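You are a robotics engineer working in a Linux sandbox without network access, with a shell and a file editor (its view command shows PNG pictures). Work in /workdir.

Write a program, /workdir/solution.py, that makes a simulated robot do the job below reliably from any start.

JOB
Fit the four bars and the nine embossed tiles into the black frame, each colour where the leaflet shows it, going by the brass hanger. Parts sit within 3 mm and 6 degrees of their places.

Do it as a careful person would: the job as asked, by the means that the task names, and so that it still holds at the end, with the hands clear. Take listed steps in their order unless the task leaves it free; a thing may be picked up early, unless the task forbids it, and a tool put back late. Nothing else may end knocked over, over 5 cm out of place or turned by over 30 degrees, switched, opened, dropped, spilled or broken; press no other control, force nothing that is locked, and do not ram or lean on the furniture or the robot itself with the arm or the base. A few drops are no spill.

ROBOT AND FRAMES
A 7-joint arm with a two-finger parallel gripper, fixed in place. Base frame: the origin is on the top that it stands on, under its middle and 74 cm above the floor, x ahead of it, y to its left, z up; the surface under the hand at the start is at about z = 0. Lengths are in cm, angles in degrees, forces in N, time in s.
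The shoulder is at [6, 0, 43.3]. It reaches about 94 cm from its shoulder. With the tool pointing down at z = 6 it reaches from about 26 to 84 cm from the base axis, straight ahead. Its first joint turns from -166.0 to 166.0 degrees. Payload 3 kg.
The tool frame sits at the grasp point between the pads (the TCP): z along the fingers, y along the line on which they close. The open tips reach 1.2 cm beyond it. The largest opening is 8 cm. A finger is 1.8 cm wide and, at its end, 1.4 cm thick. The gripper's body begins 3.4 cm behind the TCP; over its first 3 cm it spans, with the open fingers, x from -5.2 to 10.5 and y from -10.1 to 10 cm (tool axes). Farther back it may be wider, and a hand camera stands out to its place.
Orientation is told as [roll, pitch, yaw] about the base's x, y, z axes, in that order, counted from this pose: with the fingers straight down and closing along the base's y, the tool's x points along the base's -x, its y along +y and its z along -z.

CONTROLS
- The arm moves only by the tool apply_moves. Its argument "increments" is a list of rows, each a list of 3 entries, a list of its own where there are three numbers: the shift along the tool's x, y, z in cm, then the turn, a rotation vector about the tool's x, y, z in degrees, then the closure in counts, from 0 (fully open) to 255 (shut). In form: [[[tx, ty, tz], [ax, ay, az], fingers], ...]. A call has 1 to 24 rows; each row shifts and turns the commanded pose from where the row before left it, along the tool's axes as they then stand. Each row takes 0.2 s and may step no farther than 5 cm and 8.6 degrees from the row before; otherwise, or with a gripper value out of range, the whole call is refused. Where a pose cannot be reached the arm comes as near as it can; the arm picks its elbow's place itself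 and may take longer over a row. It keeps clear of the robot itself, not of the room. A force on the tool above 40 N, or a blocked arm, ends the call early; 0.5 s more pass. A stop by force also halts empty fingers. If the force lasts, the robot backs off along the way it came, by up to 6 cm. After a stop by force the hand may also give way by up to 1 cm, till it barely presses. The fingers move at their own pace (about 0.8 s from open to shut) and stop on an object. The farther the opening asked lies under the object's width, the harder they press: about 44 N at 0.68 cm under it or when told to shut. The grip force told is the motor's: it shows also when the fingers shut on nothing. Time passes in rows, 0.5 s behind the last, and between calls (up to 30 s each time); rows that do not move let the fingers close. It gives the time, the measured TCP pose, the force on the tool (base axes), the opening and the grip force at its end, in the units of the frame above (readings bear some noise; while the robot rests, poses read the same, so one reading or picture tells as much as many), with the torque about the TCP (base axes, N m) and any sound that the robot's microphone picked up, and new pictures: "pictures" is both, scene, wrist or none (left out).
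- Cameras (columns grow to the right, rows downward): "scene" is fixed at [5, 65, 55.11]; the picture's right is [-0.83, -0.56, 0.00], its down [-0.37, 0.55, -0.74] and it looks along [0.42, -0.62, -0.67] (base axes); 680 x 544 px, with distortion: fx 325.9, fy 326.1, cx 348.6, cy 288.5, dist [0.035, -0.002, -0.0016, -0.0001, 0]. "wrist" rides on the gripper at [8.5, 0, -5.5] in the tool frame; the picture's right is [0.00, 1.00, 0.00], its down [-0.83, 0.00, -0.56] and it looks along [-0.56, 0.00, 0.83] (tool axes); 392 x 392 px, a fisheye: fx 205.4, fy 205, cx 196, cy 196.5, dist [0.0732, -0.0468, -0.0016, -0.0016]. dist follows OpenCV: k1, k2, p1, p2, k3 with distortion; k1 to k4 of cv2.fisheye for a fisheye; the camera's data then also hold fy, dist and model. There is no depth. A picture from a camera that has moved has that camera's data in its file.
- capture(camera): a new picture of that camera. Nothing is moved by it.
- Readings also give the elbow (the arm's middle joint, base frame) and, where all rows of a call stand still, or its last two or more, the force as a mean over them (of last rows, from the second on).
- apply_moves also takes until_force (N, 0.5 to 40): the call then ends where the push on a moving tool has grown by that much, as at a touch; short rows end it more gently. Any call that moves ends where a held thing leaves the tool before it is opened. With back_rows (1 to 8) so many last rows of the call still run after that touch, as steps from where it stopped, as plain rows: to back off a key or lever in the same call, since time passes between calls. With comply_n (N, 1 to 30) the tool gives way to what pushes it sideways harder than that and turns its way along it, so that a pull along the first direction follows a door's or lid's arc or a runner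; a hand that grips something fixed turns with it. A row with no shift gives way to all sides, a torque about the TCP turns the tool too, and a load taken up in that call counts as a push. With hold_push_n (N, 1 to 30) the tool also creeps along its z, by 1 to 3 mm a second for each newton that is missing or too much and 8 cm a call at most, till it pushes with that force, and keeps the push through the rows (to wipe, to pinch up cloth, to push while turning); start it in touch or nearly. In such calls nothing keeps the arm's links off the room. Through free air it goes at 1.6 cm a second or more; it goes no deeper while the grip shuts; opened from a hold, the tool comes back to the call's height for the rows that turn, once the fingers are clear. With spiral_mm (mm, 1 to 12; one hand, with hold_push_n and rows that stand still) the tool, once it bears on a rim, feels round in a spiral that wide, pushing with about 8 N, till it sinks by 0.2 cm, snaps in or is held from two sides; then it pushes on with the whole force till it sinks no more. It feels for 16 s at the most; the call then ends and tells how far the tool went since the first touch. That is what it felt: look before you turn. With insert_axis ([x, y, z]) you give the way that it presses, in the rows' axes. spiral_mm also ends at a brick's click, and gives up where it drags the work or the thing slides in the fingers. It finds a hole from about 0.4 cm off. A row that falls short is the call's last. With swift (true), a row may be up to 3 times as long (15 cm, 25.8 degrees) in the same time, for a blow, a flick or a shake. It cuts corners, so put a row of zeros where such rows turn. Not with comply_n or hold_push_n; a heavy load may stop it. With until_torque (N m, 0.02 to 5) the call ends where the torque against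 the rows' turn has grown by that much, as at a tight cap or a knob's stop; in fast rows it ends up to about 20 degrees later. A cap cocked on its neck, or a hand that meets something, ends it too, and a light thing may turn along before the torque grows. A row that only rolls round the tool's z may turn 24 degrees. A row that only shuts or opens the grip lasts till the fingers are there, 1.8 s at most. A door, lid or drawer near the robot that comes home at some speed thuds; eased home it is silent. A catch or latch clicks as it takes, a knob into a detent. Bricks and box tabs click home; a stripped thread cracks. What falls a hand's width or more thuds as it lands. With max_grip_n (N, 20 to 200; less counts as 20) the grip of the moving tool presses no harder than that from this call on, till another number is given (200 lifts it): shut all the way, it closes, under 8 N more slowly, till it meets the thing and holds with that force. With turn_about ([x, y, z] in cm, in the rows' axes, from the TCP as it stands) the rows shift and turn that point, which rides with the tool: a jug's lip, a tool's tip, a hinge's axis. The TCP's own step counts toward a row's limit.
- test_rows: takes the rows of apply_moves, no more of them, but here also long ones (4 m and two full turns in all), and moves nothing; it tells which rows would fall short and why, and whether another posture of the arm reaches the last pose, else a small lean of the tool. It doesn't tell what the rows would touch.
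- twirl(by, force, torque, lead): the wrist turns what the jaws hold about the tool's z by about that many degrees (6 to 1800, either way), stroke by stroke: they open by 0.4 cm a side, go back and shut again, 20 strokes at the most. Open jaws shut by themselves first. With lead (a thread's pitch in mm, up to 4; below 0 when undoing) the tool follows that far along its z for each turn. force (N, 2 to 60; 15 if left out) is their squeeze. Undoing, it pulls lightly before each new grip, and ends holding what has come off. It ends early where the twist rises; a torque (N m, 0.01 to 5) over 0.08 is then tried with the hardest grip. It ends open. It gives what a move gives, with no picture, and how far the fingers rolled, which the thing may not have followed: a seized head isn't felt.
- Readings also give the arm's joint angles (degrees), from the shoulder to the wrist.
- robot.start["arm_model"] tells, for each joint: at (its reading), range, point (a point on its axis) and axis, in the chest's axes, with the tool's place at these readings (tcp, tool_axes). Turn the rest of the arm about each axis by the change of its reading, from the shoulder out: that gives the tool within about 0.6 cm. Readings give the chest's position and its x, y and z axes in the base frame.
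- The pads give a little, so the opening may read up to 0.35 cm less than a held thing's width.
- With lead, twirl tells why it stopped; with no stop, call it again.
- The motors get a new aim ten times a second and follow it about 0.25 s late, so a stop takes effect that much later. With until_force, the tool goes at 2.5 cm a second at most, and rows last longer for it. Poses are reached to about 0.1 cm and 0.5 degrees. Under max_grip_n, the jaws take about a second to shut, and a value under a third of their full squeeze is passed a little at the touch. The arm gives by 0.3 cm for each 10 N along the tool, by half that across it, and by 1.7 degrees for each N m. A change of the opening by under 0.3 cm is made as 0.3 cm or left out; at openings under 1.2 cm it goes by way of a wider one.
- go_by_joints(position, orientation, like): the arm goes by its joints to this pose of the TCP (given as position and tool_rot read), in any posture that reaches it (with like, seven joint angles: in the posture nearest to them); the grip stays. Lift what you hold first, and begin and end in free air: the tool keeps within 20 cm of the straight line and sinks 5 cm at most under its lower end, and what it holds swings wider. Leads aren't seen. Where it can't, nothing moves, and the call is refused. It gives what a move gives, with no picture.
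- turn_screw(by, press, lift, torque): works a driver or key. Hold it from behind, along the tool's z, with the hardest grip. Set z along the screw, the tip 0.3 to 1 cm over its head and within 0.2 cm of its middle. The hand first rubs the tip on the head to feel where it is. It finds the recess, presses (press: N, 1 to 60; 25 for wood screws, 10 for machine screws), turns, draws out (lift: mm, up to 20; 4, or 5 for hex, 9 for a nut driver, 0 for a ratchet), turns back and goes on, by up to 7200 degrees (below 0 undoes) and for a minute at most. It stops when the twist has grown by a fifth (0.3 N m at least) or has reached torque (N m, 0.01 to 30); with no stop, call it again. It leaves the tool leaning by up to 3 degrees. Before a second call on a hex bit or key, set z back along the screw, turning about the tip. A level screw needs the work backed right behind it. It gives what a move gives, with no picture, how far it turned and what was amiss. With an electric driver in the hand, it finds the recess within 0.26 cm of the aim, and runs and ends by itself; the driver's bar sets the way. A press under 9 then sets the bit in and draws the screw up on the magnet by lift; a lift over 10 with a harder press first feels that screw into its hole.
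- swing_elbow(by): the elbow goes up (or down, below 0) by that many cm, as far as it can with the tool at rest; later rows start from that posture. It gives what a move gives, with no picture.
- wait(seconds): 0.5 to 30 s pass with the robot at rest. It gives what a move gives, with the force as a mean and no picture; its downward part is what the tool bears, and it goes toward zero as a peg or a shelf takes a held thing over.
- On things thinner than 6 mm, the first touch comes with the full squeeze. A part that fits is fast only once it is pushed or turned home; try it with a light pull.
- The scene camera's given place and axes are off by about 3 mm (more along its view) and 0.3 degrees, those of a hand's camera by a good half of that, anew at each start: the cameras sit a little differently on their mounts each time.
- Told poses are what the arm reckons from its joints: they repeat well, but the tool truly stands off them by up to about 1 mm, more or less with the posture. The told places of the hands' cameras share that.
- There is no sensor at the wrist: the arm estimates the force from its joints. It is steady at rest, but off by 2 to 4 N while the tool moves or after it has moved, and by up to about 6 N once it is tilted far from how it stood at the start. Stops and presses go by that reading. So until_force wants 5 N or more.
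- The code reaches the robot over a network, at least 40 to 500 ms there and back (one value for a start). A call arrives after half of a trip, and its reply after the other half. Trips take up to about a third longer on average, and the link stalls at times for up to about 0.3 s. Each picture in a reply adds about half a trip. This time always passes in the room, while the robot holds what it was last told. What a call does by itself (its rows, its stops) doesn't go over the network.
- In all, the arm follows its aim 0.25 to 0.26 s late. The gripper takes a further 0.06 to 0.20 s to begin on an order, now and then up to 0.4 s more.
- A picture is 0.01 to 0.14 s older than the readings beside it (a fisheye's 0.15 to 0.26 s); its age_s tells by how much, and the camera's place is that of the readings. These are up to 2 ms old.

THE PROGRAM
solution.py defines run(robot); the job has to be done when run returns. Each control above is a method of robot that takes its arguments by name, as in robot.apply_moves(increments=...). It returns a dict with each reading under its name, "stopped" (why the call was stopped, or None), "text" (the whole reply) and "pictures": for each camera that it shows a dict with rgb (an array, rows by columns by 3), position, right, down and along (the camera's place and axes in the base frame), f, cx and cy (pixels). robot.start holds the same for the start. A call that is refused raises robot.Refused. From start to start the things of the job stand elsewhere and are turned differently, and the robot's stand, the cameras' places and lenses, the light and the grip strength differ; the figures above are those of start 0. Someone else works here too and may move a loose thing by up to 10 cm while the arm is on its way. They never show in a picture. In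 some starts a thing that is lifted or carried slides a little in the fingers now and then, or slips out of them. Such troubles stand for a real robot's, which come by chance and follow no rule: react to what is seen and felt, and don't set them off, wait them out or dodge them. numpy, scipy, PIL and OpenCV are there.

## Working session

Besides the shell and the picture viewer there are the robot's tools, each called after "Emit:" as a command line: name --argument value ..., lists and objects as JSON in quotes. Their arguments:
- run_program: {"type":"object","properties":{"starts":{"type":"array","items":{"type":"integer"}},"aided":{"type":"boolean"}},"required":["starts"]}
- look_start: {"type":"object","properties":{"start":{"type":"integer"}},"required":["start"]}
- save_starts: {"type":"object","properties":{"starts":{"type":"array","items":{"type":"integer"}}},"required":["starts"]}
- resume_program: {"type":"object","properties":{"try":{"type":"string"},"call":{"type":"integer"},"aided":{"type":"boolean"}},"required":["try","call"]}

Start 0 reads:
time_s: 0.0
position: [48.02, -7.03, 28.05]
tool_rot: [0.0, 0.0, 0.0]
wrist_force: [0.0, 0.0, 0.0]
moment: [0.0, 0.0, 0.0]
opening: 7.99
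gripper_force: 0.1
joint angles: [21.9, -6.7, -32.2, 150.8, -6.2, 35.0, -5.1]
elbow: [10.69, -2.9, 75.51]
chest position: [0.01, -0.0, 43.32]
chest axes: [[1.0, 0.0004, 0.0], [-0.0004, 1.0, 0.0], [0.0, 0.0, 1.0]]
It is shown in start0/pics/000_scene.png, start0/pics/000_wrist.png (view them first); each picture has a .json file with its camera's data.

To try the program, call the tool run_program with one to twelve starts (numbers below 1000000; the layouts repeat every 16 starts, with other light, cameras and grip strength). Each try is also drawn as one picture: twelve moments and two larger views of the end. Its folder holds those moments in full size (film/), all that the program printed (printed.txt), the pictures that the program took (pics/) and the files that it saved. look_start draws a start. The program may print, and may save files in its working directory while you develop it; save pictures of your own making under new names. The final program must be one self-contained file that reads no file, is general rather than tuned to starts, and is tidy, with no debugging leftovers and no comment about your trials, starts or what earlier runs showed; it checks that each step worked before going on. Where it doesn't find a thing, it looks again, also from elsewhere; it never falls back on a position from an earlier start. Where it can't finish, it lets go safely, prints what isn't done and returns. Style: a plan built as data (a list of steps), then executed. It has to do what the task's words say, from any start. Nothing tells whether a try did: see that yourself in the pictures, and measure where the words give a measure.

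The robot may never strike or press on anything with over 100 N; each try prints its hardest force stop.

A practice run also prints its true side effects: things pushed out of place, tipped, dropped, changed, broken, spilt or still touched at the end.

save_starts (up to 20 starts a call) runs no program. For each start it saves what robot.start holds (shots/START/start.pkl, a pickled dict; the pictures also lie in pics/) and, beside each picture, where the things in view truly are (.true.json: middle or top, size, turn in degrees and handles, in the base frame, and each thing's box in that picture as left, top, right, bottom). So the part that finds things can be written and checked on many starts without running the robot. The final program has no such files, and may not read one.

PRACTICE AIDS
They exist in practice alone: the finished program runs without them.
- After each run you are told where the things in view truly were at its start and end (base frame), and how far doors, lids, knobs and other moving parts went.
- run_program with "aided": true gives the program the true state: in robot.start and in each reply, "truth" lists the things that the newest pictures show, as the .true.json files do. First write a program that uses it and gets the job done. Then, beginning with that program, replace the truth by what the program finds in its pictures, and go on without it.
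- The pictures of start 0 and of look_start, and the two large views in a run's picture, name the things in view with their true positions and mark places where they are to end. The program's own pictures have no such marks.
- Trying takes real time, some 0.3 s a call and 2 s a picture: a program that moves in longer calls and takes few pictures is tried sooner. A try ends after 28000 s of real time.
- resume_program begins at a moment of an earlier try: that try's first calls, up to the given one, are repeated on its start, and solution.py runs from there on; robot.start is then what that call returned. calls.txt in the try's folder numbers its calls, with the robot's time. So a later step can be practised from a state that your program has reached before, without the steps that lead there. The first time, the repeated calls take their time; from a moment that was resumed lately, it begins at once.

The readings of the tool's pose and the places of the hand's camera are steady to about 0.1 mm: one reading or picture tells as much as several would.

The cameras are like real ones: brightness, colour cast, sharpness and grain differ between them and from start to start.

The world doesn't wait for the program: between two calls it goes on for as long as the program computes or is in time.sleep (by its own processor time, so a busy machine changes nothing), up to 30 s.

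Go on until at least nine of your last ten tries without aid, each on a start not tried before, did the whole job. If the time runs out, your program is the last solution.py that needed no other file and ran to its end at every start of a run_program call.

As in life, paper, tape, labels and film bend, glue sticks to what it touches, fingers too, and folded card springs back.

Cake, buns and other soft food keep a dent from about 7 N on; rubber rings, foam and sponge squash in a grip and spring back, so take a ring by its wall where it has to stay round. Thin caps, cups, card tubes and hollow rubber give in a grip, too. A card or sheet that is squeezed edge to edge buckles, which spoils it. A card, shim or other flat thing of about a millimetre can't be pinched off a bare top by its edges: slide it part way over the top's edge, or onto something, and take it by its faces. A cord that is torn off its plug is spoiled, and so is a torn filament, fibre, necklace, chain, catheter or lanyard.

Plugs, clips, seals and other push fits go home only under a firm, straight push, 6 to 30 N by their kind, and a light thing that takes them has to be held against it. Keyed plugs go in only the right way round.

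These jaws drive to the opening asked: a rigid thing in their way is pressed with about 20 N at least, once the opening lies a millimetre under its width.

```bash
cd /workdir; ls -laR . | head -50; cat start0/pics/*.json; nproc; free -g; python3 -c "import cv2, scipy, numpy; print(cv2.__version__, scipy.__version__, numpy.__version__)"; python3 --version; pip list 2>/dev/null
```

```text
.:
total 16
drwxr-xr-x  4 agent agent 4096 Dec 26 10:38 .
drwxr-xr-x 22 root  root  4096 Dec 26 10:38 ..
drwxr-xr-x  2 agent agent 4096 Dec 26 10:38 pics
drwxr-xr-x  3 agent agent 4096 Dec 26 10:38 start0

./pics:
total 8
drwxr-xr-x 2 agent agent 4096 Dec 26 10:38 .
drwxr-xr-x 4 agent agent 4096 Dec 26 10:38 ..

./start0:
total 12
drwxr-xr-x 3 agent agent 4096 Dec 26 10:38 .
drwxr-xr-x 4 agent agent 4096 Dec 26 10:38 ..
drwxr-xr-x 2 agent agent 4096 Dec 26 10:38 pics

./start0/pics:
total 720
drwxr-xr-x 2 agent agent   4096 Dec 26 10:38 .
drwxr-xr-x 3 agent agent   4096 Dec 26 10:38 ..
-rw-r--r-- 1 agent agent    271 Jan  1  1970 000_scene.json
-rw-r--r-- 1 agent agent 503492 Jan  1  1970 000_scene.png
-rw-r--r-- 1 agent agent    269 Jan  1  1970 000_wrist.json
-rw-r--r-- 1 agent agent 216744 Jan  1  1970 000_wrist.png
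{"position": [5.0, 65.0, 55.11], "right": [-0.8293, -0.5587, 0.0], "down": [-0.3735, 0.5544, -0.7438], "along": [0.4156, -0.6168, -0.6684], "f": 325.9, "cx": 348.6, "cy": 288.5, "fy": 326.1, "dist": [0.035, -0.002, -0.0016, -0.0001, 0], "model": "radial", "age_s": 0.091}{"position": [39.46, -7.01, 33.61], "right": [-0.001, 1.0, 0.0006], "down": [0.8266, 0.0005, 0.5629], "along": [0.5629, 0.0011, -0.8266], "f": 205.4, "cx": 196.0, "cy": 196.5, "fy": 205.0, "dist": [0.0732, -0.0468, -0.0016, -0.0016], "model": "fisheye", "age_s": 0.238}2
               total        used        free      shared  buff/cache   available
Mem:               3           0           3           0           0           3
Swap:              0           0           0
4.12.0 1.16.1 2.3.5
Python 3.13.15
```

View /workdir/start0/pics/000_scene.png

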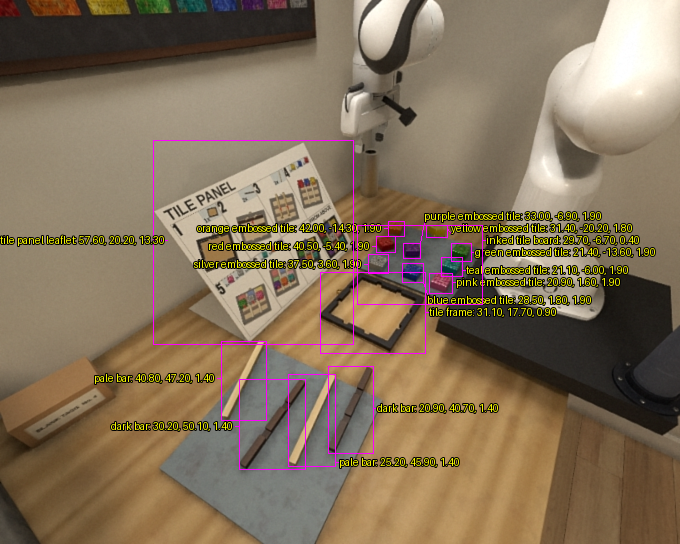

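View /workdir/start0/pics/000_wrist.png

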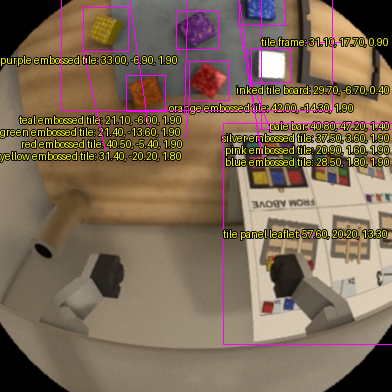

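Emit:
save_starts --starts '[0,1,2,3,4,5,6,7,8,9,10,11,12,13,14,15]'

```text
shots/0: start.pkl, pics/000_scene.true.json, pics/000_wrist.true.json
shots/1: start.pkl, pics/000_scene.true.json, pics/000_wrist.true.json
shots/2: start.pkl, pics/000_scene.true.json, pics/000_wrist.true.json
shots/3: start.pkl, pics/000_scene.true.json, pics/000_wrist.true.json
shots/4: start.pkl, pics/000_scene.true.json, pics/000_wrist.true.json
shots/5: start.pkl, pics/000_scene.true.json, pics/000_wrist.true.json
shots/6: start.pkl, pics/000_scene.true.json, pics/000_wrist.true.json
shots/7: start.pkl, pics/000_scene.true.json, pics/000_wrist.true.json
shots/8: start.pkl, pics/000_scene.true.json, pics/000_wrist.true.json
shots/9: start.pkl, pics/000_scene.true.json, pics/000_wrist.true.json
shots/10: start.pkl, pics/000_scene.true.json, pics/000_wrist.true.json
shots/11: start.pkl, pics/000_scene.true.json, pics/000_wrist.true.json
shots/12: start.pkl, pics/000_scene.true.json, pics/000_wrist.true.json
shots/13: start.pkl, pics/000_scene.true.json, pics/000_wrist.true.json
shots/14: start.pkl, pics/000_scene.true.json, pics/000_wrist.true.json
shots/15: start.pkl, pics/000_scene.true.json, pics/000_wrist.true.json
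```

Emit:
look_start --start 1

```text
time_s: 0.0
position: [54.61, 9.4, 25.04]
tool_rot: [-0.1, 0.0, 0.0]
wrist_force: [0.0, 0.0, 0.0]
moment: [0.0, 0.0, 0.0]
opening: 7.99
gripper_force: 0.0
joint angles: [10.2, 8.4, 0.7, 138.4, -0.3, 33.2, 11.2]
elbow: [18.61, 2.39, 73.4]
chest position: [-0.02, 0.01, 43.31]
chest axes: [[1.0, 0.0004, 0.0], [-0.0004, 1.0, 0.0], [0.0, 0.0, 1.0]]
pictures: runs/002_start1/pics/000_scene.png, runs/002_start1/pics/000_wrist.png
```

```bash
cd /workdir; ls -R shots/0 runs; cat shots/0/pics/000_scene.true.json; echo; cat shots/0/pics/000_wrist.true.json; python3 -c "
import pickle
d=pickle.load(open('shots/0/start.pkl','rb'))
for k,v in d.items():
    if k=='pictures':
        for c,p in v.items(): print(c,{a:(b if a!='rgb' else b.shape) for a,b in p.items()})
    else: print(k,v)
"
```

```text
runs:
002_start1

runs/002_start1:
pics

runs/002_start1/pics:
000_scene.json
000_scene.png
000_wrist.json
000_wrist.png

shots/0:
pics
start.pkl

shots/0/pics:
000_scene.json
000_scene.png
000_scene.true.json
000_wrist.json
000_wrist.png
000_wrist.true.json
{"time_s": 0.0, "things": [{"name": "tile frame", "centre": [31.1, 17.7, 0.9], "size": [17.8, 19.1, 1.8], "yaw": -88.0, "tilt": 0, "foot_top_z": [0.0, 1.8], "box": [320, 272, 425, 353]}, {"name": "dark bar", "centre": [20.9, 40.7, 1.4], "size": [16.3, 1.2, 1.2], "yaw": -80.0, "tilt": 0, "foot_top_z": [0.8, 2.0], "box": [328, 366, 373, 453]}, {"name": "dark bar", "centre": [30.2, 50.1, 1.4], "size": [16.3, 1.2, 1.2], "yaw": -83.0, "tilt": 0, "foot_top_z": [0.8, 2.0], "box": [239, 379, 305, 469]}, {"name": "pale bar", "centre": [25.2, 45.9, 1.4], "size": [16.3, 1.2, 1.2], "yaw": 104.0, "tilt": 0, "foot_top_z": [0.8, 2.0], "box": [288, 374, 335, 466]}, {"name": "pale bar", "centre": [40.8, 47.2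, 1.4], "size": [16.3, 1.2, 1.2], "yaw": 114.0, "tilt": 0, "foot_top_z": [0.8, 2.0], "box": [221, 341, 266, 420]}, {"name": "purple embossed tile", "centre": [33.0, -6.9, 1.9], "size": [4.0, 4.0, 2.2], "yaw": -56.0, "tilt": 0, "foot_top_z": [0.8, 3.0], "box": [403, 243, 420, 258]}, {"name": "orange embossed tile", "centre": [42.0, -14.3, 1.9], "size": [4.0, 4.0, 2.2], "yaw": 14.0, "tilt": 0, "foot_top_z": [0.8, 3.0], "box": [388, 221, 404, 236]}, {"name": "teal embossed tile", "centre": [21.1, -6.0, 1.9], "size": [4.0, 4.0, 2.2], "yaw": -88.0, "tilt": 0, "foot_top_z": [0.8, 3.0], "box": [441, 257, 462, 276]}, {"name": "green embossed tile", "centre": [21.4, -13.6, 1.9], "size": [4.0, 4.0, 2.2], "yaw": -88.0, "tilt": 0, "foot_top_z": [0.8, 3.0], "box": [451, 243, 471, 261]}, {"name": "silver embossed tile", "centre": [37.5, 3.6, 1.9], "size": [4.0, 4.0, 2.2], "yaw": -177.0, "tilt": 0, "foot_top_z": [0.8, 3.0], "box": [368, 254, 388, 273]}, {"name": "pink embossed tile", "centre": [20.9, 1.6, 1.9], "size": [4.0, 4.0, 2.2], "yaw": -88.0, "tilt": 0, "foot_top_z": [0.8, 3.0], "box": [429, 273, 452, 293]}, {"name": "red embossed tile", "centre": [40.5, -5.4, 1.9], "size": [4.0, 4.0, 2.2], "yaw": 147.0, "tilt": 0, "foot_top_z": [0.8, 3.0], "box": [376, 236, 395, 252]}, {"name": "blue embossed tile", "centre": [28.5, 1.8, 1.9], "size": [4.0, 4.0, 2.2], "yaw": -88.0, "tilt": 0, "foot_top_z": [0.8, 3.0], "box": [402, 263, 423, 282]}, {"name": "yellow embossed tile", "centre": [31.4, -20.2, 1.8], "size": [4.0, 4.0, 2.2], "yaw": -121.0, "tilt": 17, "foot_top_z": [-0.1, 3.6], "box": [426, 225, 447, 237]}, {"name": "inked tile board", "centre": [29.7, -6.7, 0.4], "size": [26.0, 26.0, 0.8], "yaw": -88.0, "tilt": 0, "foot_top_z": [0.0, 0.8], "box": [357, 225, 482, 304]}, {"name": "tile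 panel leaflet", "centre": [57.6, 20.2, 13.3], "size": [42.0, 19.3, 26.5], "yaw": -87.0, "tilt": 0, "foot_top_z": [0.0, 26.5], "box": [153, 140, 353, 344]}]}
{"time_s": 0.0, "things": [{"name": "tile frame", "centre": [31.1, 17.7, 0.9], "size": [17.8, 19.1, 1.8], "yaw": -88.0, "tilt": 0, "foot_top_z": [0.0, 1.8], "box": [261, -28, 422, 129]}, {"name": "dark bar", "centre": [20.9, 40.7, 1.4], "size": [16.3, 1.2, 1.2], "yaw": -80.0, "tilt": 0, "foot_top_z": [0.8, 2.0]}, {"name": "dark bar", "centre": [30.2, 50.1, 1.4], "size": [16.3, 1.2, 1.2], "yaw": -83.0, "tilt": 0, "foot_top_z": [0.8, 2.0]}, {"name": "pale bar", "centre": [25.2, 45.9, 1.4], "size": [16.3, 1.2, 1.2], "yaw": 104.0, "tilt": 0, "foot_top_z": [0.8, 2.0]}, {"name": "pale bar", "centre": [40.8, 47.2, 1.4], "size": [16.3, 1.2, 1.2], "yaw": 114.0, "tilt": 0, "foot_top_z": [0.8, 2.0], "box": [396, 108, 427, 147]}, {"name": "purple embossed tile", "centre": [33.0, -6.9, 1.9], "size": [4.0, 4.0, 2.2], "yaw": -56.0, "tilt": 0, "foot_top_z": [0.8, 3.0], "box": [176, 11, 218, 49]}, {"name": "orange embossed tile", "centre": [42.0, -14.3, 1.9], "size": [4.0, 4.0, 2.2], "yaw": 14.0, "tilt": 0, "foot_top_z": [0.8, 3.0], "box": [126, 75, 165, 111]}, {"name": "teal embossed tile", "centre": [21.1, -6.0, 1.9], "size": [4.0, 4.0, 2.2], "yaw": -88.0, "tilt": 0, "foot_top_z": [0.8, 3.0], "box": [188, -38, 222, -23]}, {"name": "green embossed tile", "centre": [21.4, -13.6, 1.9], "size": [4.0, 4.0, 2.2], "yaw": -88.0, "tilt": 0, "foot_top_z": [0.8, 3.0], "box": [127, -37, 169, -16]}, {"name": "silver embossed tile", "centre": [37.5, 3.6, 1.9], "size": [4.0, 4.0, 2.2], "yaw": -177.0, "tilt": 0, "foot_top_z": [0.8, 3.0], "box": [251, 48, 291, 82]}, {"name": "pink embossed tile", "centre": [20.9, 1.6, 1.9], "size": [4.0, 4.0, 2.2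], "yaw": -88.0, "tilt": 0, "foot_top_z": [0.8, 3.0], "box": [237, -35, 281, -14]}, {"name": "red embossed tile", "centre": [40.5, -5.4, 1.9], "size": [4.0, 4.0, 2.2], "yaw": 147.0, "tilt": 0, "foot_top_z": [0.8, 3.0], "box": [189, 61, 229, 100]}, {"name": "blue embossed tile", "centre": [28.5, 1.8, 1.9], "size": [4.0, 4.0, 2.2], "yaw": -88.0, "tilt": 0, "foot_top_z": [0.8, 3.0], "box": [239, -10, 285, 25]}, {"name": "yellow embossed tile", "centre": [31.4, -20.2, 1.8], "size": [4.0, 4.0, 2.2], "yaw": -121.0, "tilt": 17, "foot_top_z": [-0.1, 3.6], "box": [83, 7, 128, 51]}, {"name": "inked tile board", "centre": [29.7, -6.7, 0.4], "size": [26.0, 26.0, 0.8], "yaw": -88.0, "tilt": 0, "foot_top_z": [0.0, 0.8], "box": [61, -27, 332, 110]}, {"name": "tile panel leaflet", "centre": [57.6, 20.2, 13.3], "size": [42.0, 19.3, 26.5], "yaw": -87.0, "tilt": 0, "foot_top_z": [0.0, 26.5], "box": [223, 123, 429, 344]}]}stopped None
text time_s: 0.0
position: [48.02, -7.03, 28.05]
tool_rot: [0.0, 0.0, 0.0]
wrist_force: [0.0, 0.0, 0.0]
moment: [0.0, 0.0, 0.0]
opening: 7.99
gripper_force: 0.1
joint angles: [21.9, -6.7, -32.2, 150.8, -6.2, 35.0, -5.1]
elbow: [10.69, -2.9, 75.51]
chest position: [0.01, -0.0, 43.32]
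chest axes: [[1.0, 0.0004, 0.0], [-0.0004, 1.0, 0.0], [0.0, 0.0, 1.0]]
time_s 0.0
position [48.02, -7.03, 28.05]
tool_rot [0.0, 0.0, 0.0]
wrist_force [0.0, 0.0, 0.0]
moment [0.0, 0.0, 0.0]
opening 7.99
gripper_force 0.1
joint angles [21.9, -6.7, -32.2, 150.8, -6.2, 35.0, -5.1]
elbow [10.69, -2.9, 75.51]
chest position [0.01, -0.0, 43.32]
chest axes [[1.0, 0.0004, 0.0], [-0.0004, 1.0, 0.0], [0.0, 0.0, 1.0]]
scene {'position': array([ 5.  , 65.  , 55.11]), 'right': array([-0.8293, -0.5587,  0.    ]), 'down': array([-0.3735,  0.5544, -0.7438]), 'along': array([ 0.4156, -0.6168, -0.6684]), 'f': 325.9, 'cx': 348.6, 'cy': 288.5, 'fy': 326.1, 'dist': array([ 0.035 , -0.002 , -0.0016, -0.0001,  0.    ]), 'model': 'radial', 'age_s': 0.091, 'rgb': (544, 680, 3)}
wrist {'position': array([39.46, -7.01, 33.61]), 'right': array([-1.e-03,  1.e+00,  6.e-04]), 'down': array([8.266e-01, 5.000e-04, 5.629e-01]), 'along': array([ 0.5629,  0.0011, -0.8266]), 'f': 205.4, 'cx': 196.0, 'cy': 196.5, 'fy': 205.0, 'dist': array([ 0.0732, -0.0468, -0.0016, -0.0016]), 'model': 'fisheye', 'age_s': 0.238, 'rgb': (392, 392, 3)}
arm_model {'at': [21.88, -6.66, -32.2, 150.77, -6.16, 35.01, -5.09], 'range': [[-164.0, 164.0], [-99.0, 99.0], [-164.0, 164.0], [6.0, 174.0], [-164.0, 164.0], [-33.0, 179.0], [-209.0, 119.0]], 'point': [[6.0, 0.0, 0.0], [6.0, 0.0, 0.0], [2.6, -1.37, 31.39], [10.67, -2.86, 32.2], [39.24, -6.29, 5.46], [39.24, -6.29, 5.46], [48.01, -7.07, -5.24]], 'axis': [[0.0, 0.0, 1.0], [-0.3727, 0.9279, 0.0], [-0.1076, -0.0432, 0.9933], [0.1757, 0.9825, 0.0618], [0.5717, -0.0508, -0.8189], [0.0888, 0.9961, 0.0003], [0.0003, 0.0002, -1.0]], 'slides': [False, False, False, False, False, False, False], 'tcp': [48.01, -7.07, -15.24], 'tool_axes': [[-1.0, 0.0001, -0.0003], [0.0001, 1.0, 0.0002], [0.0003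, 0.0002, -1.0]]}
```

View /workdir/runs/002_start1/pics/000_scene.png

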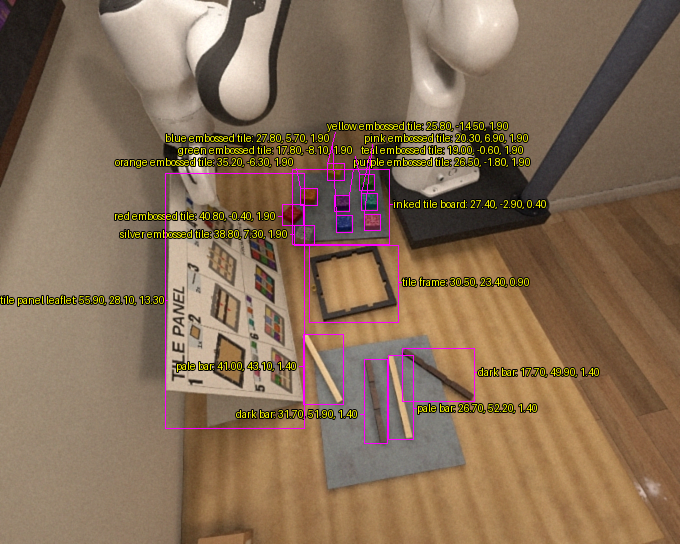

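View /workdir/runs/002_start1/pics/000_wrist.png

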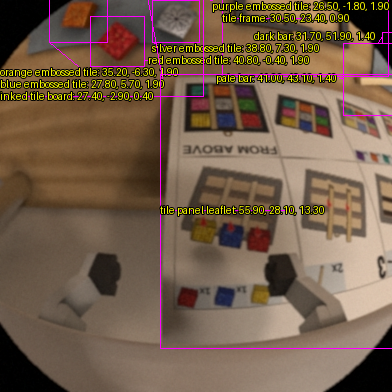

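```bash
cd /workdir; mkdir -p v; python3 -c "
import pickle, numpy as np, cv2, json
ims=[];ws=[]
for s in range(16):
    d=pickle.load(open(f'shots/{s}/start.pkl','rb'))
    im=d['pictures']['scene']['rgb'][:,:,::-1].copy(); cv2.putText(im,str(s),(10,30),0,1,(0,255,0),2); ims.append(im)
    im=d['pictures']['wrist']['rgb'][:,:,::-1].copy(); cv2.putText(im,str(s),(10,30),0,1,(0,255,0),2); ws.append(im)
    p=d['pictures']['scene']
    print(s,d['position'],d['tool_rot'],d['joint angles'],d['chest position'],p['position'],p['f'],p['rgb'].shape, d['pictures']['wrist']['f'],d['pictures']['wrist']['rgb'].shape,d['pictures']['wrist']['model'])
    t=json.load(open(f'shots/{s}/pics/000_scene.true.json'))
    for th in t['things']:
        print('    ',th['name'],th['centre'],th['yaw'],th['tilt'], th['size'] if 'tile' not in th['name'][-4:] and 'bar' not in th['name'] else '')
for k in range(4):
    cv2.imwrite(f'v/sc{k}.png',np.vstack([np.hstack(ims[4*k:4*k+2]),np.hstack(ims[4*k+2:4*k+4])]))
cv2.imwrite('v/wr.png',np.vstack([np.hstack(ws[4*k:4*k+4]) for k in range(4)]))
"
```

```text
0 [48.02, -7.03, 28.05] [0.0, 0.0, 0.0] [21.9, -6.7, -32.2, 150.8, -6.2, 35.0, -5.1] [0.01, -0.0, 43.32] [ 5.   65.   55.11] 325.9 (544, 680, 3) 205.4 (392, 392, 3) fisheye
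     tile frame [31.1, 17.7, 0.9] -88.0 0 [17.8, 19.1, 1.8]
     dark bar [20.9, 40.7, 1.4] -80.0 0 
     dark bar [30.2, 50.1, 1.4] -83.0 0 
     pale bar [25.2, 45.9, 1.4] 104.0 0 
     pale bar [40.8, 47.2, 1.4] 114.0 0 
     purple embossed tile [33.0, -6.9, 1.9] -56.0 0 
     orange embossed tile [42.0, -14.3, 1.9] 14.0 0 
     teal embossed tile [21.1, -6.0, 1.9] -88.0 0 
     green embossed tile [21.4, -13.6, 1.9] -88.0 0 
     silver embossed tile [37.5, 3.6, 1.9] -177.0 0 
     pink embossed tile [20.9, 1.6, 1.9] -88.0 0 
     red embossed tile [40.5, -5.4, 1.9] 147.0 0 
     blue embossed tile [28.5, 1.8, 1.9] -88.0 0 
     yellow embossed tile [31.4, -20.2, 1.8] -121.0 17 
     inked tile board [29.7, -6.7, 0.4] -88.0 0 [26.0, 26.0, 0.8]
     tile panel leaflet [57.6, 20.2, 13.3] -87.0 0 [42.0, 19.3, 26.5]
1 [54.61, 9.4, 25.04] [-0.1, 0.0, 0.0] [10.2, 8.4, 0.7, 138.4, -0.3, 33.2, 11.2] [-0.02, 0.01, 43.31] [40.   65.   71.11] 331.9 (544, 680, 3) 205.4 (392, 392, 3) fisheye
     tile frame [30.5, 23.4, 0.9] -89.0 0 [17.8, 19.1, 1.8]
     dark bar [17.7, 49.9, 1.4] -50.0 0 
     dark bar [31.7, 51.9, 1.4] -94.0 0 
     pale bar [26.7, 52.2, 1.4] -94.0 0 
     pale bar [41.0, 43.1, 1.4] -74.0 0 
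     purple embossed tile [26.5, -1.8, 1.9] -99.0 0 
     orange embossed tile [35.2, -6.3, 1.9] 160.0 0 
     teal embossed tile [19.0, -0.6, 1.9] -99.0 0 
     green embossed tile [17.8, -8.1, 1.9] -99.0 0 
     silver embossed tile [38.8, 7.3, 1.9] -28.0 0 
     pink embossed tile [20.3, 6.9, 1.9] -99.0 0 
     red embossed tile [40.8, -0.4, 1.9] 133.0 0 
     blue embossed tile [27.8, 5.7, 1.9] -99.0 0 
     yellow embossed tile [25.8, -14.5, 1.9] -118.0 0 
     tile panel leaflet [55.9, 28.1, 13.3] -89.0 0 [42.0, 19.3, 26.5]
     inked tile board [27.4, -2.9, 0.4] -99.0 0 [26.0, 26.0, 0.8]
2 [29.52, 29.55, 30.2] [0.1, 0.0, -0.1] [48.9, -17.0, 2.8, 158.7, 1.4, 38.3, 50.5] [0.03, -0.0, 43.31] [ 5.   65.   55.11] 241.5 (544, 680, 3) 205.4 (392, 392, 3) fisheye
     tile frame [33.4, 30.8, 0.9] -82.0 0 [17.8, 19.1, 1.8]
     dark bar [13.0, 60.2, 1.1] -133.0 5 
     dark bar [31.4, 59.8, 1.4] -90.0 0 
     pale bar [25.6, 64.3, 1.4] 81.0 0 
     pale bar [35.9, 53.4, 1.4] 75.0 0 
     purple embossed tile [27.4, 3.1, 1.9] -53.0 0 
     orange embossed tile [42.0, -5.8, 1.7] 3.0 18 
     teal embossed tile [21.1, 6.2, 1.9] -98.0 0 
     green embossed tile [20.1, -1.4, 1.9] -98.0 0 
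     silver embossed tile [41.6, 13.9, 1.9] -63.0 0 
     pink embossed tile [22.1, 13.7, 1.9] -98.0 0 
     red embossed tile [39.8, 2.0, 1.9] -127.0 0 
     blue embossed tile [30.2, 14.6, 1.9] 131.0 0 
     yellow embossed tile [26.4, -5.0, 1.9] 89.0 0 
     tile panel leaflet [56.3, 40.1, 13.3] -89.0 0 [42.0, 19.3, 26.5]
     inked tile board [29.5, 4.0, 0.4] -98.0 0 [26.0, 26.0, 0.8]
3 [48.9, 12.52, 32.25] [0.0, 0.0, 0.0] [13.6, -7.8, 2.7, 145.3, 0.5, 42.5, 15.9] [-0.0, 0.01, 43.3] [ 5.   65.   71.11] 307.1 (544, 680, 3) 205.4 (392, 392, 3) fisheye
     tile frame [29.1, 26.2, 0.9] -90.0 0 [17.8, 19.1, 1.8]
     dark bar [17.3, 46.2, 1.4] -89.0 0 
     dark bar [29.3, 50.8, 1.4] 77.0 0 
     pale bar [25.3, 51.7, 1.4] -98.0 0 
     pale bar [41.4, 54.1, 1.4] -57.0 0 
     purple embossed tile [31.2, -2.1, 1.9] -134.0 0 
     orange embossed tile [39.4, -9.7, 1.9] 90.0 0 
     teal embossed tile [20.7, -0.6, 1.9] -87.0 0 
     green embossed tile [23.5, -14.9, 1.8] 76.0 20 
     silver embossed tile [37.4, 10.3, 1.9] -34.0 0 
     pink embossed tile [20.4, 7.0, 1.9] -87.0 0 
     red embossed tile [38.9, 1.6, 1.9] 118.0 0 
     blue embossed tile [28.3, 9.6, 1.9] 140.0 0 
     yellow embossed tile [31.8, -12.8, 1.9] 143.0 0 
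     tile panel leaflet [55.2, 21.8, 13.3] -89.0 0 [42.0, 19.3, 26.5]
     inked tile board [29.4, -1.2, 0.4] -87.0 0 [26.0, 26.0, 0.8]
4 [46.7, -13.1, 29.83] [0.0, -0.1, 0.0] [25.8, -10.9, -44.8, 149.7, -12.2, 38.7, -8.9] [0.0, 0.03, 43.31] [22.  65.  71.1] 294.4 (544, 680, 3) 205.4 (392, 392, 3) fisheye
     tile frame [31.6, 19.4, 0.9] -80.0 0 [17.8, 19.1, 1.8]
     dark bar [18.0, 44.4, 1.4] 55.0 0 
     dark bar [31.8, 47.8, 1.4] 90.0 0 
     pale bar [25.6, 46.2, 1.4] -92.0 0 
     pale bar [40.6, 39.7, 1.4] 80.0 0 
     purple embossed tile [25.9, -4.9, 1.9] -16.0 0 
     orange embossed tile [42.9, -15.1, 1.6] 56.0 12 
     teal embossed tile [19.5, -6.6, 1.9] -89.0 0 
     green embossed tile [19.7, -14.2, 1.9] -89.0 0 
     silver embossed tile [42.0, -1.6, 1.7] -93.0 18 
     pink embossed tile [19.4, 1.0, 1.9] -89.0 0 
     red embossed tile [34.7, -6.2, 1.9] -89.0 0 
     blue embossed tile [28.2, 4.7, 1.9] 176.0 0 
     yellow embossed tile [28.6, -18.9, 1.9] 121.0 0 
     craft foil roll [63.0, -33.0, 7.5] 90.0 0 [6.2, 5.9, 15.0]
     inked tile board [28.2, -7.4, 0.4] -89.0 0 [26.0, 26.0, 0.8]
5 [14.28, 52.76, 26.15] [0.0, 0.0, -0.1] [80.5, 12.3, 0.5, 130.4, -0.2, 37.3, 81.3] [0.01, -0.01, 43.31] [22.   50.   71.11] 319.1 (544, 680, 3) 205.4 (392, 392, 3) fisheye
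     tile frame [28.6, 35.6, 0.9] -97.0 0 [17.8, 19.1, 1.8]
     dark bar [21.2, 56.3, 1.4] -82.0 0 
     dark bar [32.4, 61.9, 1.4] -85.0 0 
     pale bar [27.4, 61.5, 1.4] -85.0 0 
     pale bar [35.8, 51.5, 1.4] -176.0 0 
     purple embossed tile [28.0, 7.5, 1.9] -90.0 0 
     orange embossed tile [35.9, -7.4, 1.7] 81.0 17 
     teal embossed tile [20.4, 7.5, 1.9] -90.0 0 
     green embossed tile [20.4, -0.1, 1.9] -90.0 0 
     silver embossed tile [35.7, 19.4, 1.9] 91.0 0 
     pink embossed tile [20.4, 15.1, 1.9] -90.0 0 
     red embossed tile [40.1, 3.8, 1.9] -163.0 0 
     blue embossed tile [26.5, 20.2, 1.7] 116.0 16 
     yellow embossed tile [28.0, -0.1, 1.9] -90.0 0 
     frame bar board [30.8, 62.8, 0.4] -85.0 0 
6 [49.35, 26.32, 29.01] [0.0, 0.1, 0.1] [29.2, 5.2, 2.0, 135.1, -0.2, 39.8, 31.3] [-0.01, -0.02, 43.32] [ 5.   50.   55.06] 230.5 (544, 680, 3) 205.4 (392, 392, 3) fisheye
     tile frame [35.0, 31.9, 0.9] -91.0 0 [17.8, 19.1, 1.8]
     dark bar [14.6, 52.7, 1.1] -123.0 7 
     dark bar [32.0, 58.2, 1.4] -104.0 0 
     pale bar [26.3, 60.6, 1.4] -90.0 0 
     pale bar [38.7, 54.4, 1.4] -99.0 0 
     purple embossed tile [29.5, 6.7, 1.9] 6.0 0 
     orange embossed tile [42.4, -5.4, 1.6] 74.0 14 
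     teal embossed tile [20.3, 8.7, 1.9] -94.0 0 
     green embossed tile [19.8, 1.1, 1.9] -94.0 0 
     silver embossed tile [35.9, 15.4, 1.9] -94.0 0 
     pink embossed tile [22.4, 15.7, 1.9] -25.0 0 
     red embossed tile [36.1, 6.1, 1.9] 148.0 0 
     blue embossed tile [28.4, 15.8, 1.9] -94.0 0 
     yellow embossed tile [27.4, 0.7, 1.9] -94.0 0 
     tile panel leaflet [56.8, 42.5, 13.3] -91.0 0 [42.0, 19.3, 26.5]
     inked tile board [28.8, 7.2, 0.4] -94.0 0 [26.0, 26.0, 0.8]
7 [55.65, -6.29, 25.46] [0.0, -0.1, -0.1] [-18.3, 8.7, 10.8, 137.4, -2.9, 34.1, -5.0] [0.0, -0.02, 43.29] [ 5.   65.   71.11] 230.5 (544, 680, 3) 205.4 (392, 392, 3) fisheye
     tile frame [28.8, 34.5, 0.9] -83.0 0 [17.8, 19.1, 1.8]
     dark bar [18.0, 57.2, 1.4] -53.0 0 
     dark bar [29.4, 62.8, 1.4] -79.0 0 
     pale bar [28.4, 54.6, 1.4] 101.0 0 
     pale bar [34.7, 69.2, 1.4] 77.0 0 
     purple embossed tile [28.2, 10.9, 1.9] 31.0 0 
     orange embossed tile [42.3, -1.0, 1.7] -72.0 15 
     teal embossed tile [21.3, 10.4, 1.9] -99.0 0 
     green embossed tile [20.2, 2.9, 1.9] -99.0 0 
     silver embossed tile [42.2, 18.8, 1.9] 89.0 0 
     pink embossed tile [22.5, 17.9, 1.9] -99.0 0 
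     red embossed tile [39.3, 13.0, 1.9] -162.0 0 
     blue embossed tile [30.0, 18.3, 1.9] 123.0 0 
     yellow embossed tile [28.9, -1.1, 1.9] 29.0 0 
     craft foil roll [63.0, -18.0, 7.5] 90.0 0 [6.2, 5.9, 15.0]
     inked tile board [29.7, 8.1, 0.4] -99.0 0 [26.0, 26.0, 0.8]
8 [32.8, 26.89, 31.69] [0.0, 0.0, 0.1] [42.3, -18.7, 3.0, 157.5, 1.4, 41.2, 44.0] [-0.0, -0.02, 43.29] [ 5.   65.   71.11] 302.4 (544, 680, 3) 205.4 (392, 392, 3) fisheye
     tile frame [33.0, 35.3, 0.9] -89.0 0 [17.8, 19.1, 1.8]
     dark bar [13.4, 55.9, 1.1] 54.0 7 
     dark bar [30.5, 62.4, 1.4] -93.0 0 
     pale bar [25.5, 62.7, 1.4] -93.0 0 
     pale bar [35.9, 54.6, 1.4] 97.0 0 
     purple embossed tile [28.4, 7.0, 1.9] -89.0 0 
     orange embossed tile [43.0, -6.0, 1.8] -109.0 19 
     teal embossed tile [20.8, 6.9, 1.9] -89.0 0 
     green embossed tile [20.9, -0.7, 1.9] -89.0 0 
     silver embossed tile [36.4, 13.3, 1.9] -175.0 0 
     pink embossed tile [20.7, 14.5, 1.9] -89.0 0 
     red embossed tile [37.8, 7.0, 1.9] 146.0 0 
     blue embossed tile [33.6, 20.2, 1.6] 90.0 17 
     yellow embossed tile [34.9, -4.9, 1.9] -50.0 0 
     tile panel leaflet [58.1, 36.3, 13.3] -90.0 0 [42.0, 19.3, 26.5]
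     inked tile board [29.4, 6.0, 0.4] -89.0 0 [26.0, 26.0, 0.8]
9 [28.91, 38.56, 31.79] [0.1, -0.1, 0.1] [56.6, -7.1, 2.7, 145.4, 0.5, 41.6, 58.8] [0.0, 0.0, 43.3] [ 5.   65.   55.11] 285.9 (544, 680, 3) 205.4 (392, 392, 3) fisheye
     tile frame [30.0, 34.6, 0.9] -5.0 0 [17.8, 19.1, 1.8]
     dark bar [19.6, 54.6, 1.4] 108.0 0 
     dark bar [29.6, 61.3, 1.4] -81.0 0 
     pale bar [24.6, 60.6, 1.4] -81.0 0 
     pale bar [40.1, 65.4, 1.4] -150.0 0 
     purple embossed tile [31.5, 8.6, 1.9] -94.0 0 
     orange embossed tile [42.9, -1.0, 1.7] -93.0 18 
     teal embossed tile [20.4, 7.5, 1.9] -90.0 0 
     green embossed tile [21.7, -5.3, 1.9] -97.0 0 
     silver embossed tile [35.6, 15.1, 1.9] -90.0 0 
     pink embossed tile [20.4, 15.1, 1.9] -90.0 0 
     red embossed tile [42.6, 7.5, 1.8] -125.0 16 
     blue embossed tile [27.1, 16.9, 1.9] 30.0 0 
     yellow embossed tile [30.6, -6.2, 1.9] 138.0 0 
     tile panel leaflet [57.4, 37.3, 13.3] -93.0 0 [42.0, 19.3, 26.5]
     frame bar board [28.0, 62.1, 0.4] -81.0 0 
10 [47.62, -1.85, 34.0] [0.0, 0.0, 0.0] [-1.7, -14.9, -0.9, 149.8, -0.3, 45.1, -2.4] [0.01, -0.0, 43.28] [40.   65.   71.11] 299.3 (544, 680, 3) 205.4 (392, 392, 3) fisheye
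     tile frame [31.2, 21.4, 0.9] -108.0 0 [17.8, 19.1, 1.8]
     dark bar [15.5, 45.4, 1.3] -148.0 6 
     dark bar [31.7, 45.8, 1.4] 82.0 0 
     pale bar [26.1, 51.7, 1.4] -92.0 0 
     pale bar [36.1, 51.3, 1.4] -92.0 0 
     purple embossed tile [27.0, -3.0, 1.9] -95.0 0 
     orange embossed tile [41.2, -14.0, 1.8] 149.0 16 
     teal embossed tile [19.6, -4.0, 1.9] -94.0 0 
     green embossed tile [19.0, -11.6, 1.9] -94.0 0 
     silver embossed tile [36.8, 5.5, 1.9] -140.0 0 
     pink embossed tile [20.2, 3.6, 1.9] -94.0 0 
     red embossed tile [42.3, -4.0, 1.6] 95.0 16 
     blue embossed tile [27.7, 3.0, 1.9] -94.0 0 
     yellow embossed tile [26.8, -9.0, 1.9] -122.0 0 
     tile panel leaflet [56.5, 22.6, 13.3] -92.0 0 [42.0, 19.3, 26.5]
     inked tile board [28.1, -5.6, 0.4] -94.0 0 [26.0, 26.0, 0.8]
11 [47.48, -14.2, 32.08] [0.0, 0.0, 0.0] [21.6, -11.8, -41.0, 146.7, -11.4, 42.8, -10.5] [-0.01, -0.01, 43.31] [40.   65.   71.11] 287.1 (544, 680, 3) 205.4 (392, 392, 3) fisheye
     tile frame [34.3, 14.7, 0.9] -88.0 0 [17.8, 19.1, 1.8]
     dark bar [16.6, 31.5, 1.3] -140.0 6 
     dark bar [31.1, 43.0, 1.4] -86.0 0 
     pale bar [26.1, 42.6, 1.4] -86.0 0 
     pale bar [38.5, 47.1, 1.4] 116.0 0 
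     purple embossed tile [31.5, -10.3, 1.9] -6.0 0 
     orange embossed tile [37.5, -24.4, 1.9] 78.0 0 
     teal embossed tile [23.8, -10.5, 1.9] 97.0 0 
     green embossed tile [20.8, -19.6, 1.9] -92.0 0 
     silver embossed tile [40.5, 0.6, 1.6] -70.0 13 
     pink embossed tile [21.3, -4.4, 1.9] -92.0 0 
     red embossed tile [43.5, -11.6, 1.7] 168.0 18 
     blue embossed tile [28.9, -4.7, 1.9] -92.0 0 
     yellow embossed tile [26.5, -23.0, 1.9] 180.0 0 
     inked tile board [29.6, -13.3, 0.4] -92.0 0 [26.0, 26.0, 0.8]
     craft foil roll [63.0, -38.0, 7.5] 90.0 0 [6.2, 5.9, 15.0]
12 [40.75, 21.97, 23.89] [0.0, -0.1, 0.0] [31.1, -1.3, 1.3, 154.4, 0.0, 26.8, 32.3] [0.02, -0.01, 43.32] [ 5.  65.  55.1] 282.6 (544, 680, 3) 205.4 (392, 392, 3) fisheye
     tile frame [29.0, 26.2, 0.9] -89.0 0 [17.8, 19.1, 1.8]
     dark bar [18.3, 44.9, 1.3] -170.0 5 
     dark bar [32.5, 55.4, 1.4] -85.0 0 
     pale bar [27.6, 54.9, 1.4] -85.0 0 
     pale bar [38.2, 59.9, 1.4] -105.0 0 
     purple embossed tile [27.8, -1.2, 1.9] -89.0 0 
     orange embossed tile [38.4, -10.9, 1.9] -80.0 0 
     teal embossed tile [20.2, -1.3, 1.9] -89.0 0 
     green embossed tile [20.4, -8.9, 1.9] -89.0 0 
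     silver embossed tile [40.5, 5.8, 1.9] -1.0 0 
     pink embossed tile [20.0, 6.3, 1.9] -89.0 0 
     red embossed tile [39.4, -2.3, 1.9] 6.0 0 
     blue embossed tile [27.6, 6.4, 1.9] -89.0 0 
     yellow embossed tile [32.2, -13.2, 1.9] -120.0 0 
     tile panel leaflet [57.4, 22.9, 13.3] -92.0 0 [42.0, 19.3, 26.5]
     inked tile board [28.8, -2.2, 0.4] -89.0 0 [26.0, 26.0, 0.8]
13 [25.16, 34.39, 23.97] [0.0, 0.0, 0.0] [57.5, -3.9, 3.4, 157.5, 0.5, 26.4, 60.5] [-0.01, 0.02, 43.3] [40.  50.  55.1] 313.6 (544, 680, 3) 205.4 (392, 392, 3) fisheye
     tile frame [29.7, 14.1, 0.9] -2.0 0 [17.8, 19.1, 1.8]
     dark bar [20.5, 37.3, 1.4] 79.0 0 
     dark bar [33.6, 35.7, 1.4] 91.0 0 
     pale bar [25.9, 46.2, 1.4] -91.0 0 
     pale bar [41.0, 40.7, 1.4] 107.0 0 
     purple embossed tile [29.0, -13.3, 1.9] -84.0 0 
     orange embossed tile [42.1, -20.3, 1.9] 61.0 0 
     teal embossed tile [21.4, -14.1, 1.9] -84.0 0 
     green embossed tile [22.2, -21.7, 1.9] -84.0 0 
     silver embossed tile [35.8, -2.2, 1.9] 29.0 0 
     pink embossed tile [22.6, -8.2, 1.9] 94.0 0 
     red embossed tile [37.4, -9.6, 1.9] -117.0 0 
     blue embossed tile [28.1, -5.7, 1.9] -84.0 0 
     yellow embossed tile [33.4, -23.1, 1.9] 52.0 0 
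     frame bar board [29.9, 42.7, 0.4] -86.0 0 
     tile panel leaflet [58.2, 13.0, 13.3] -91.0 0 [42.0, 19.3, 26.5]
14 [46.54, 13.72, 34.4] [0.0, 0.0, 0.0] [16.5, -13.4, 2.2, 147.6, 0.7, 45.8, 18.1] [0.01, -0.0, 43.31] [40.   50.   71.11] 230.5 (544, 680, 3) 205.4 (392, 392, 3) fisheye
     tile frame [27.6, 26.6, 0.9] -84.0 0 [17.8, 19.1, 1.8]
     dark bar [14.0, 46.4, 1.4] -68.0 0 
     dark bar [25.8, 55.6, 1.4] -78.0 0 
     pale bar [20.9, 54.6, 1.4] -78.0 0 
     pale bar [32.6, 62.2, 1.4] -35.0 0 
     purple embossed tile [24.9, -0.3, 1.9] -89.0 0 
     orange embossed tile [37.4, -16.4, 1.5] 38.0 10 
     teal embossed tile [17.3, -0.4, 1.9] -89.0 0 
     green embossed tile [17.5, -8.0, 1.9] -89.0 0 
     silver embossed tile [34.4, 10.2, 1.9] -35.0 0 
     pink embossed tile [17.1, 7.2, 1.9] -89.0 0 
     red embossed tile [35.2, -5.5, 1.9] -71.0 0 
     blue embossed tile [26.7, 10.3, 1.9] -57.0 0 
     yellow embossed tile [25.8, -14.7, 1.8] 163.0 18 
     tile panel leaflet [51.0, 25.2, 13.3] -89.0 0 [42.0, 19.3, 26.5]
     inked tile board [25.9, -1.2, 0.4] -89.0 0 [26.0, 26.0, 0.8]
15 [17.89, 40.44, 26.39] [0.0, 0.0, 0.1] [71.1, -3.9, 2.6, 152.1, 0.3, 31.8, 73.3] [0.01, 0.0, 43.31] [40.   65.   55.11] 276.9 (544, 680, 3) 205.4 (392, 392, 3) fisheye
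     tile frame [29.8, 26.8, 0.9] -80.0 0 [17.8, 19.1, 1.8]
     dark bar [21.1, 57.2, 1.4] -65.0 0 
     dark bar [33.3, 53.0, 1.4] -90.0 0 
     pale bar [28.3, 53.0, 1.4] -90.0 0 
     pale bar [39.4, 53.3, 1.4] -90.0 0 
     purple embossed tile [29.6, -4.3, 1.9] 88.0 0 
     orange embossed tile [42.6, -11.1, 1.9] -34.0 0 
     teal embossed tile [20.3, -3.7, 1.9] -82.0 0 
     green embossed tile [21.4, -11.3, 1.9] -82.0 0 
     silver embossed tile [38.9, 12.0, 1.7] 69.0 14 
     pink embossed tile [19.2, 3.8, 1.9] -82.0 0 
     red embossed tile [42.5, 2.3, 1.6] 125.0 13 
     blue embossed tile [24.8, 8.4, 1.9] 55.0 0 
     yellow embossed tile [31.6, -11.4, 1.9] -32.0 0 
     frame bar board [31.8, 54.0, 0.4] -90.0 0 
```

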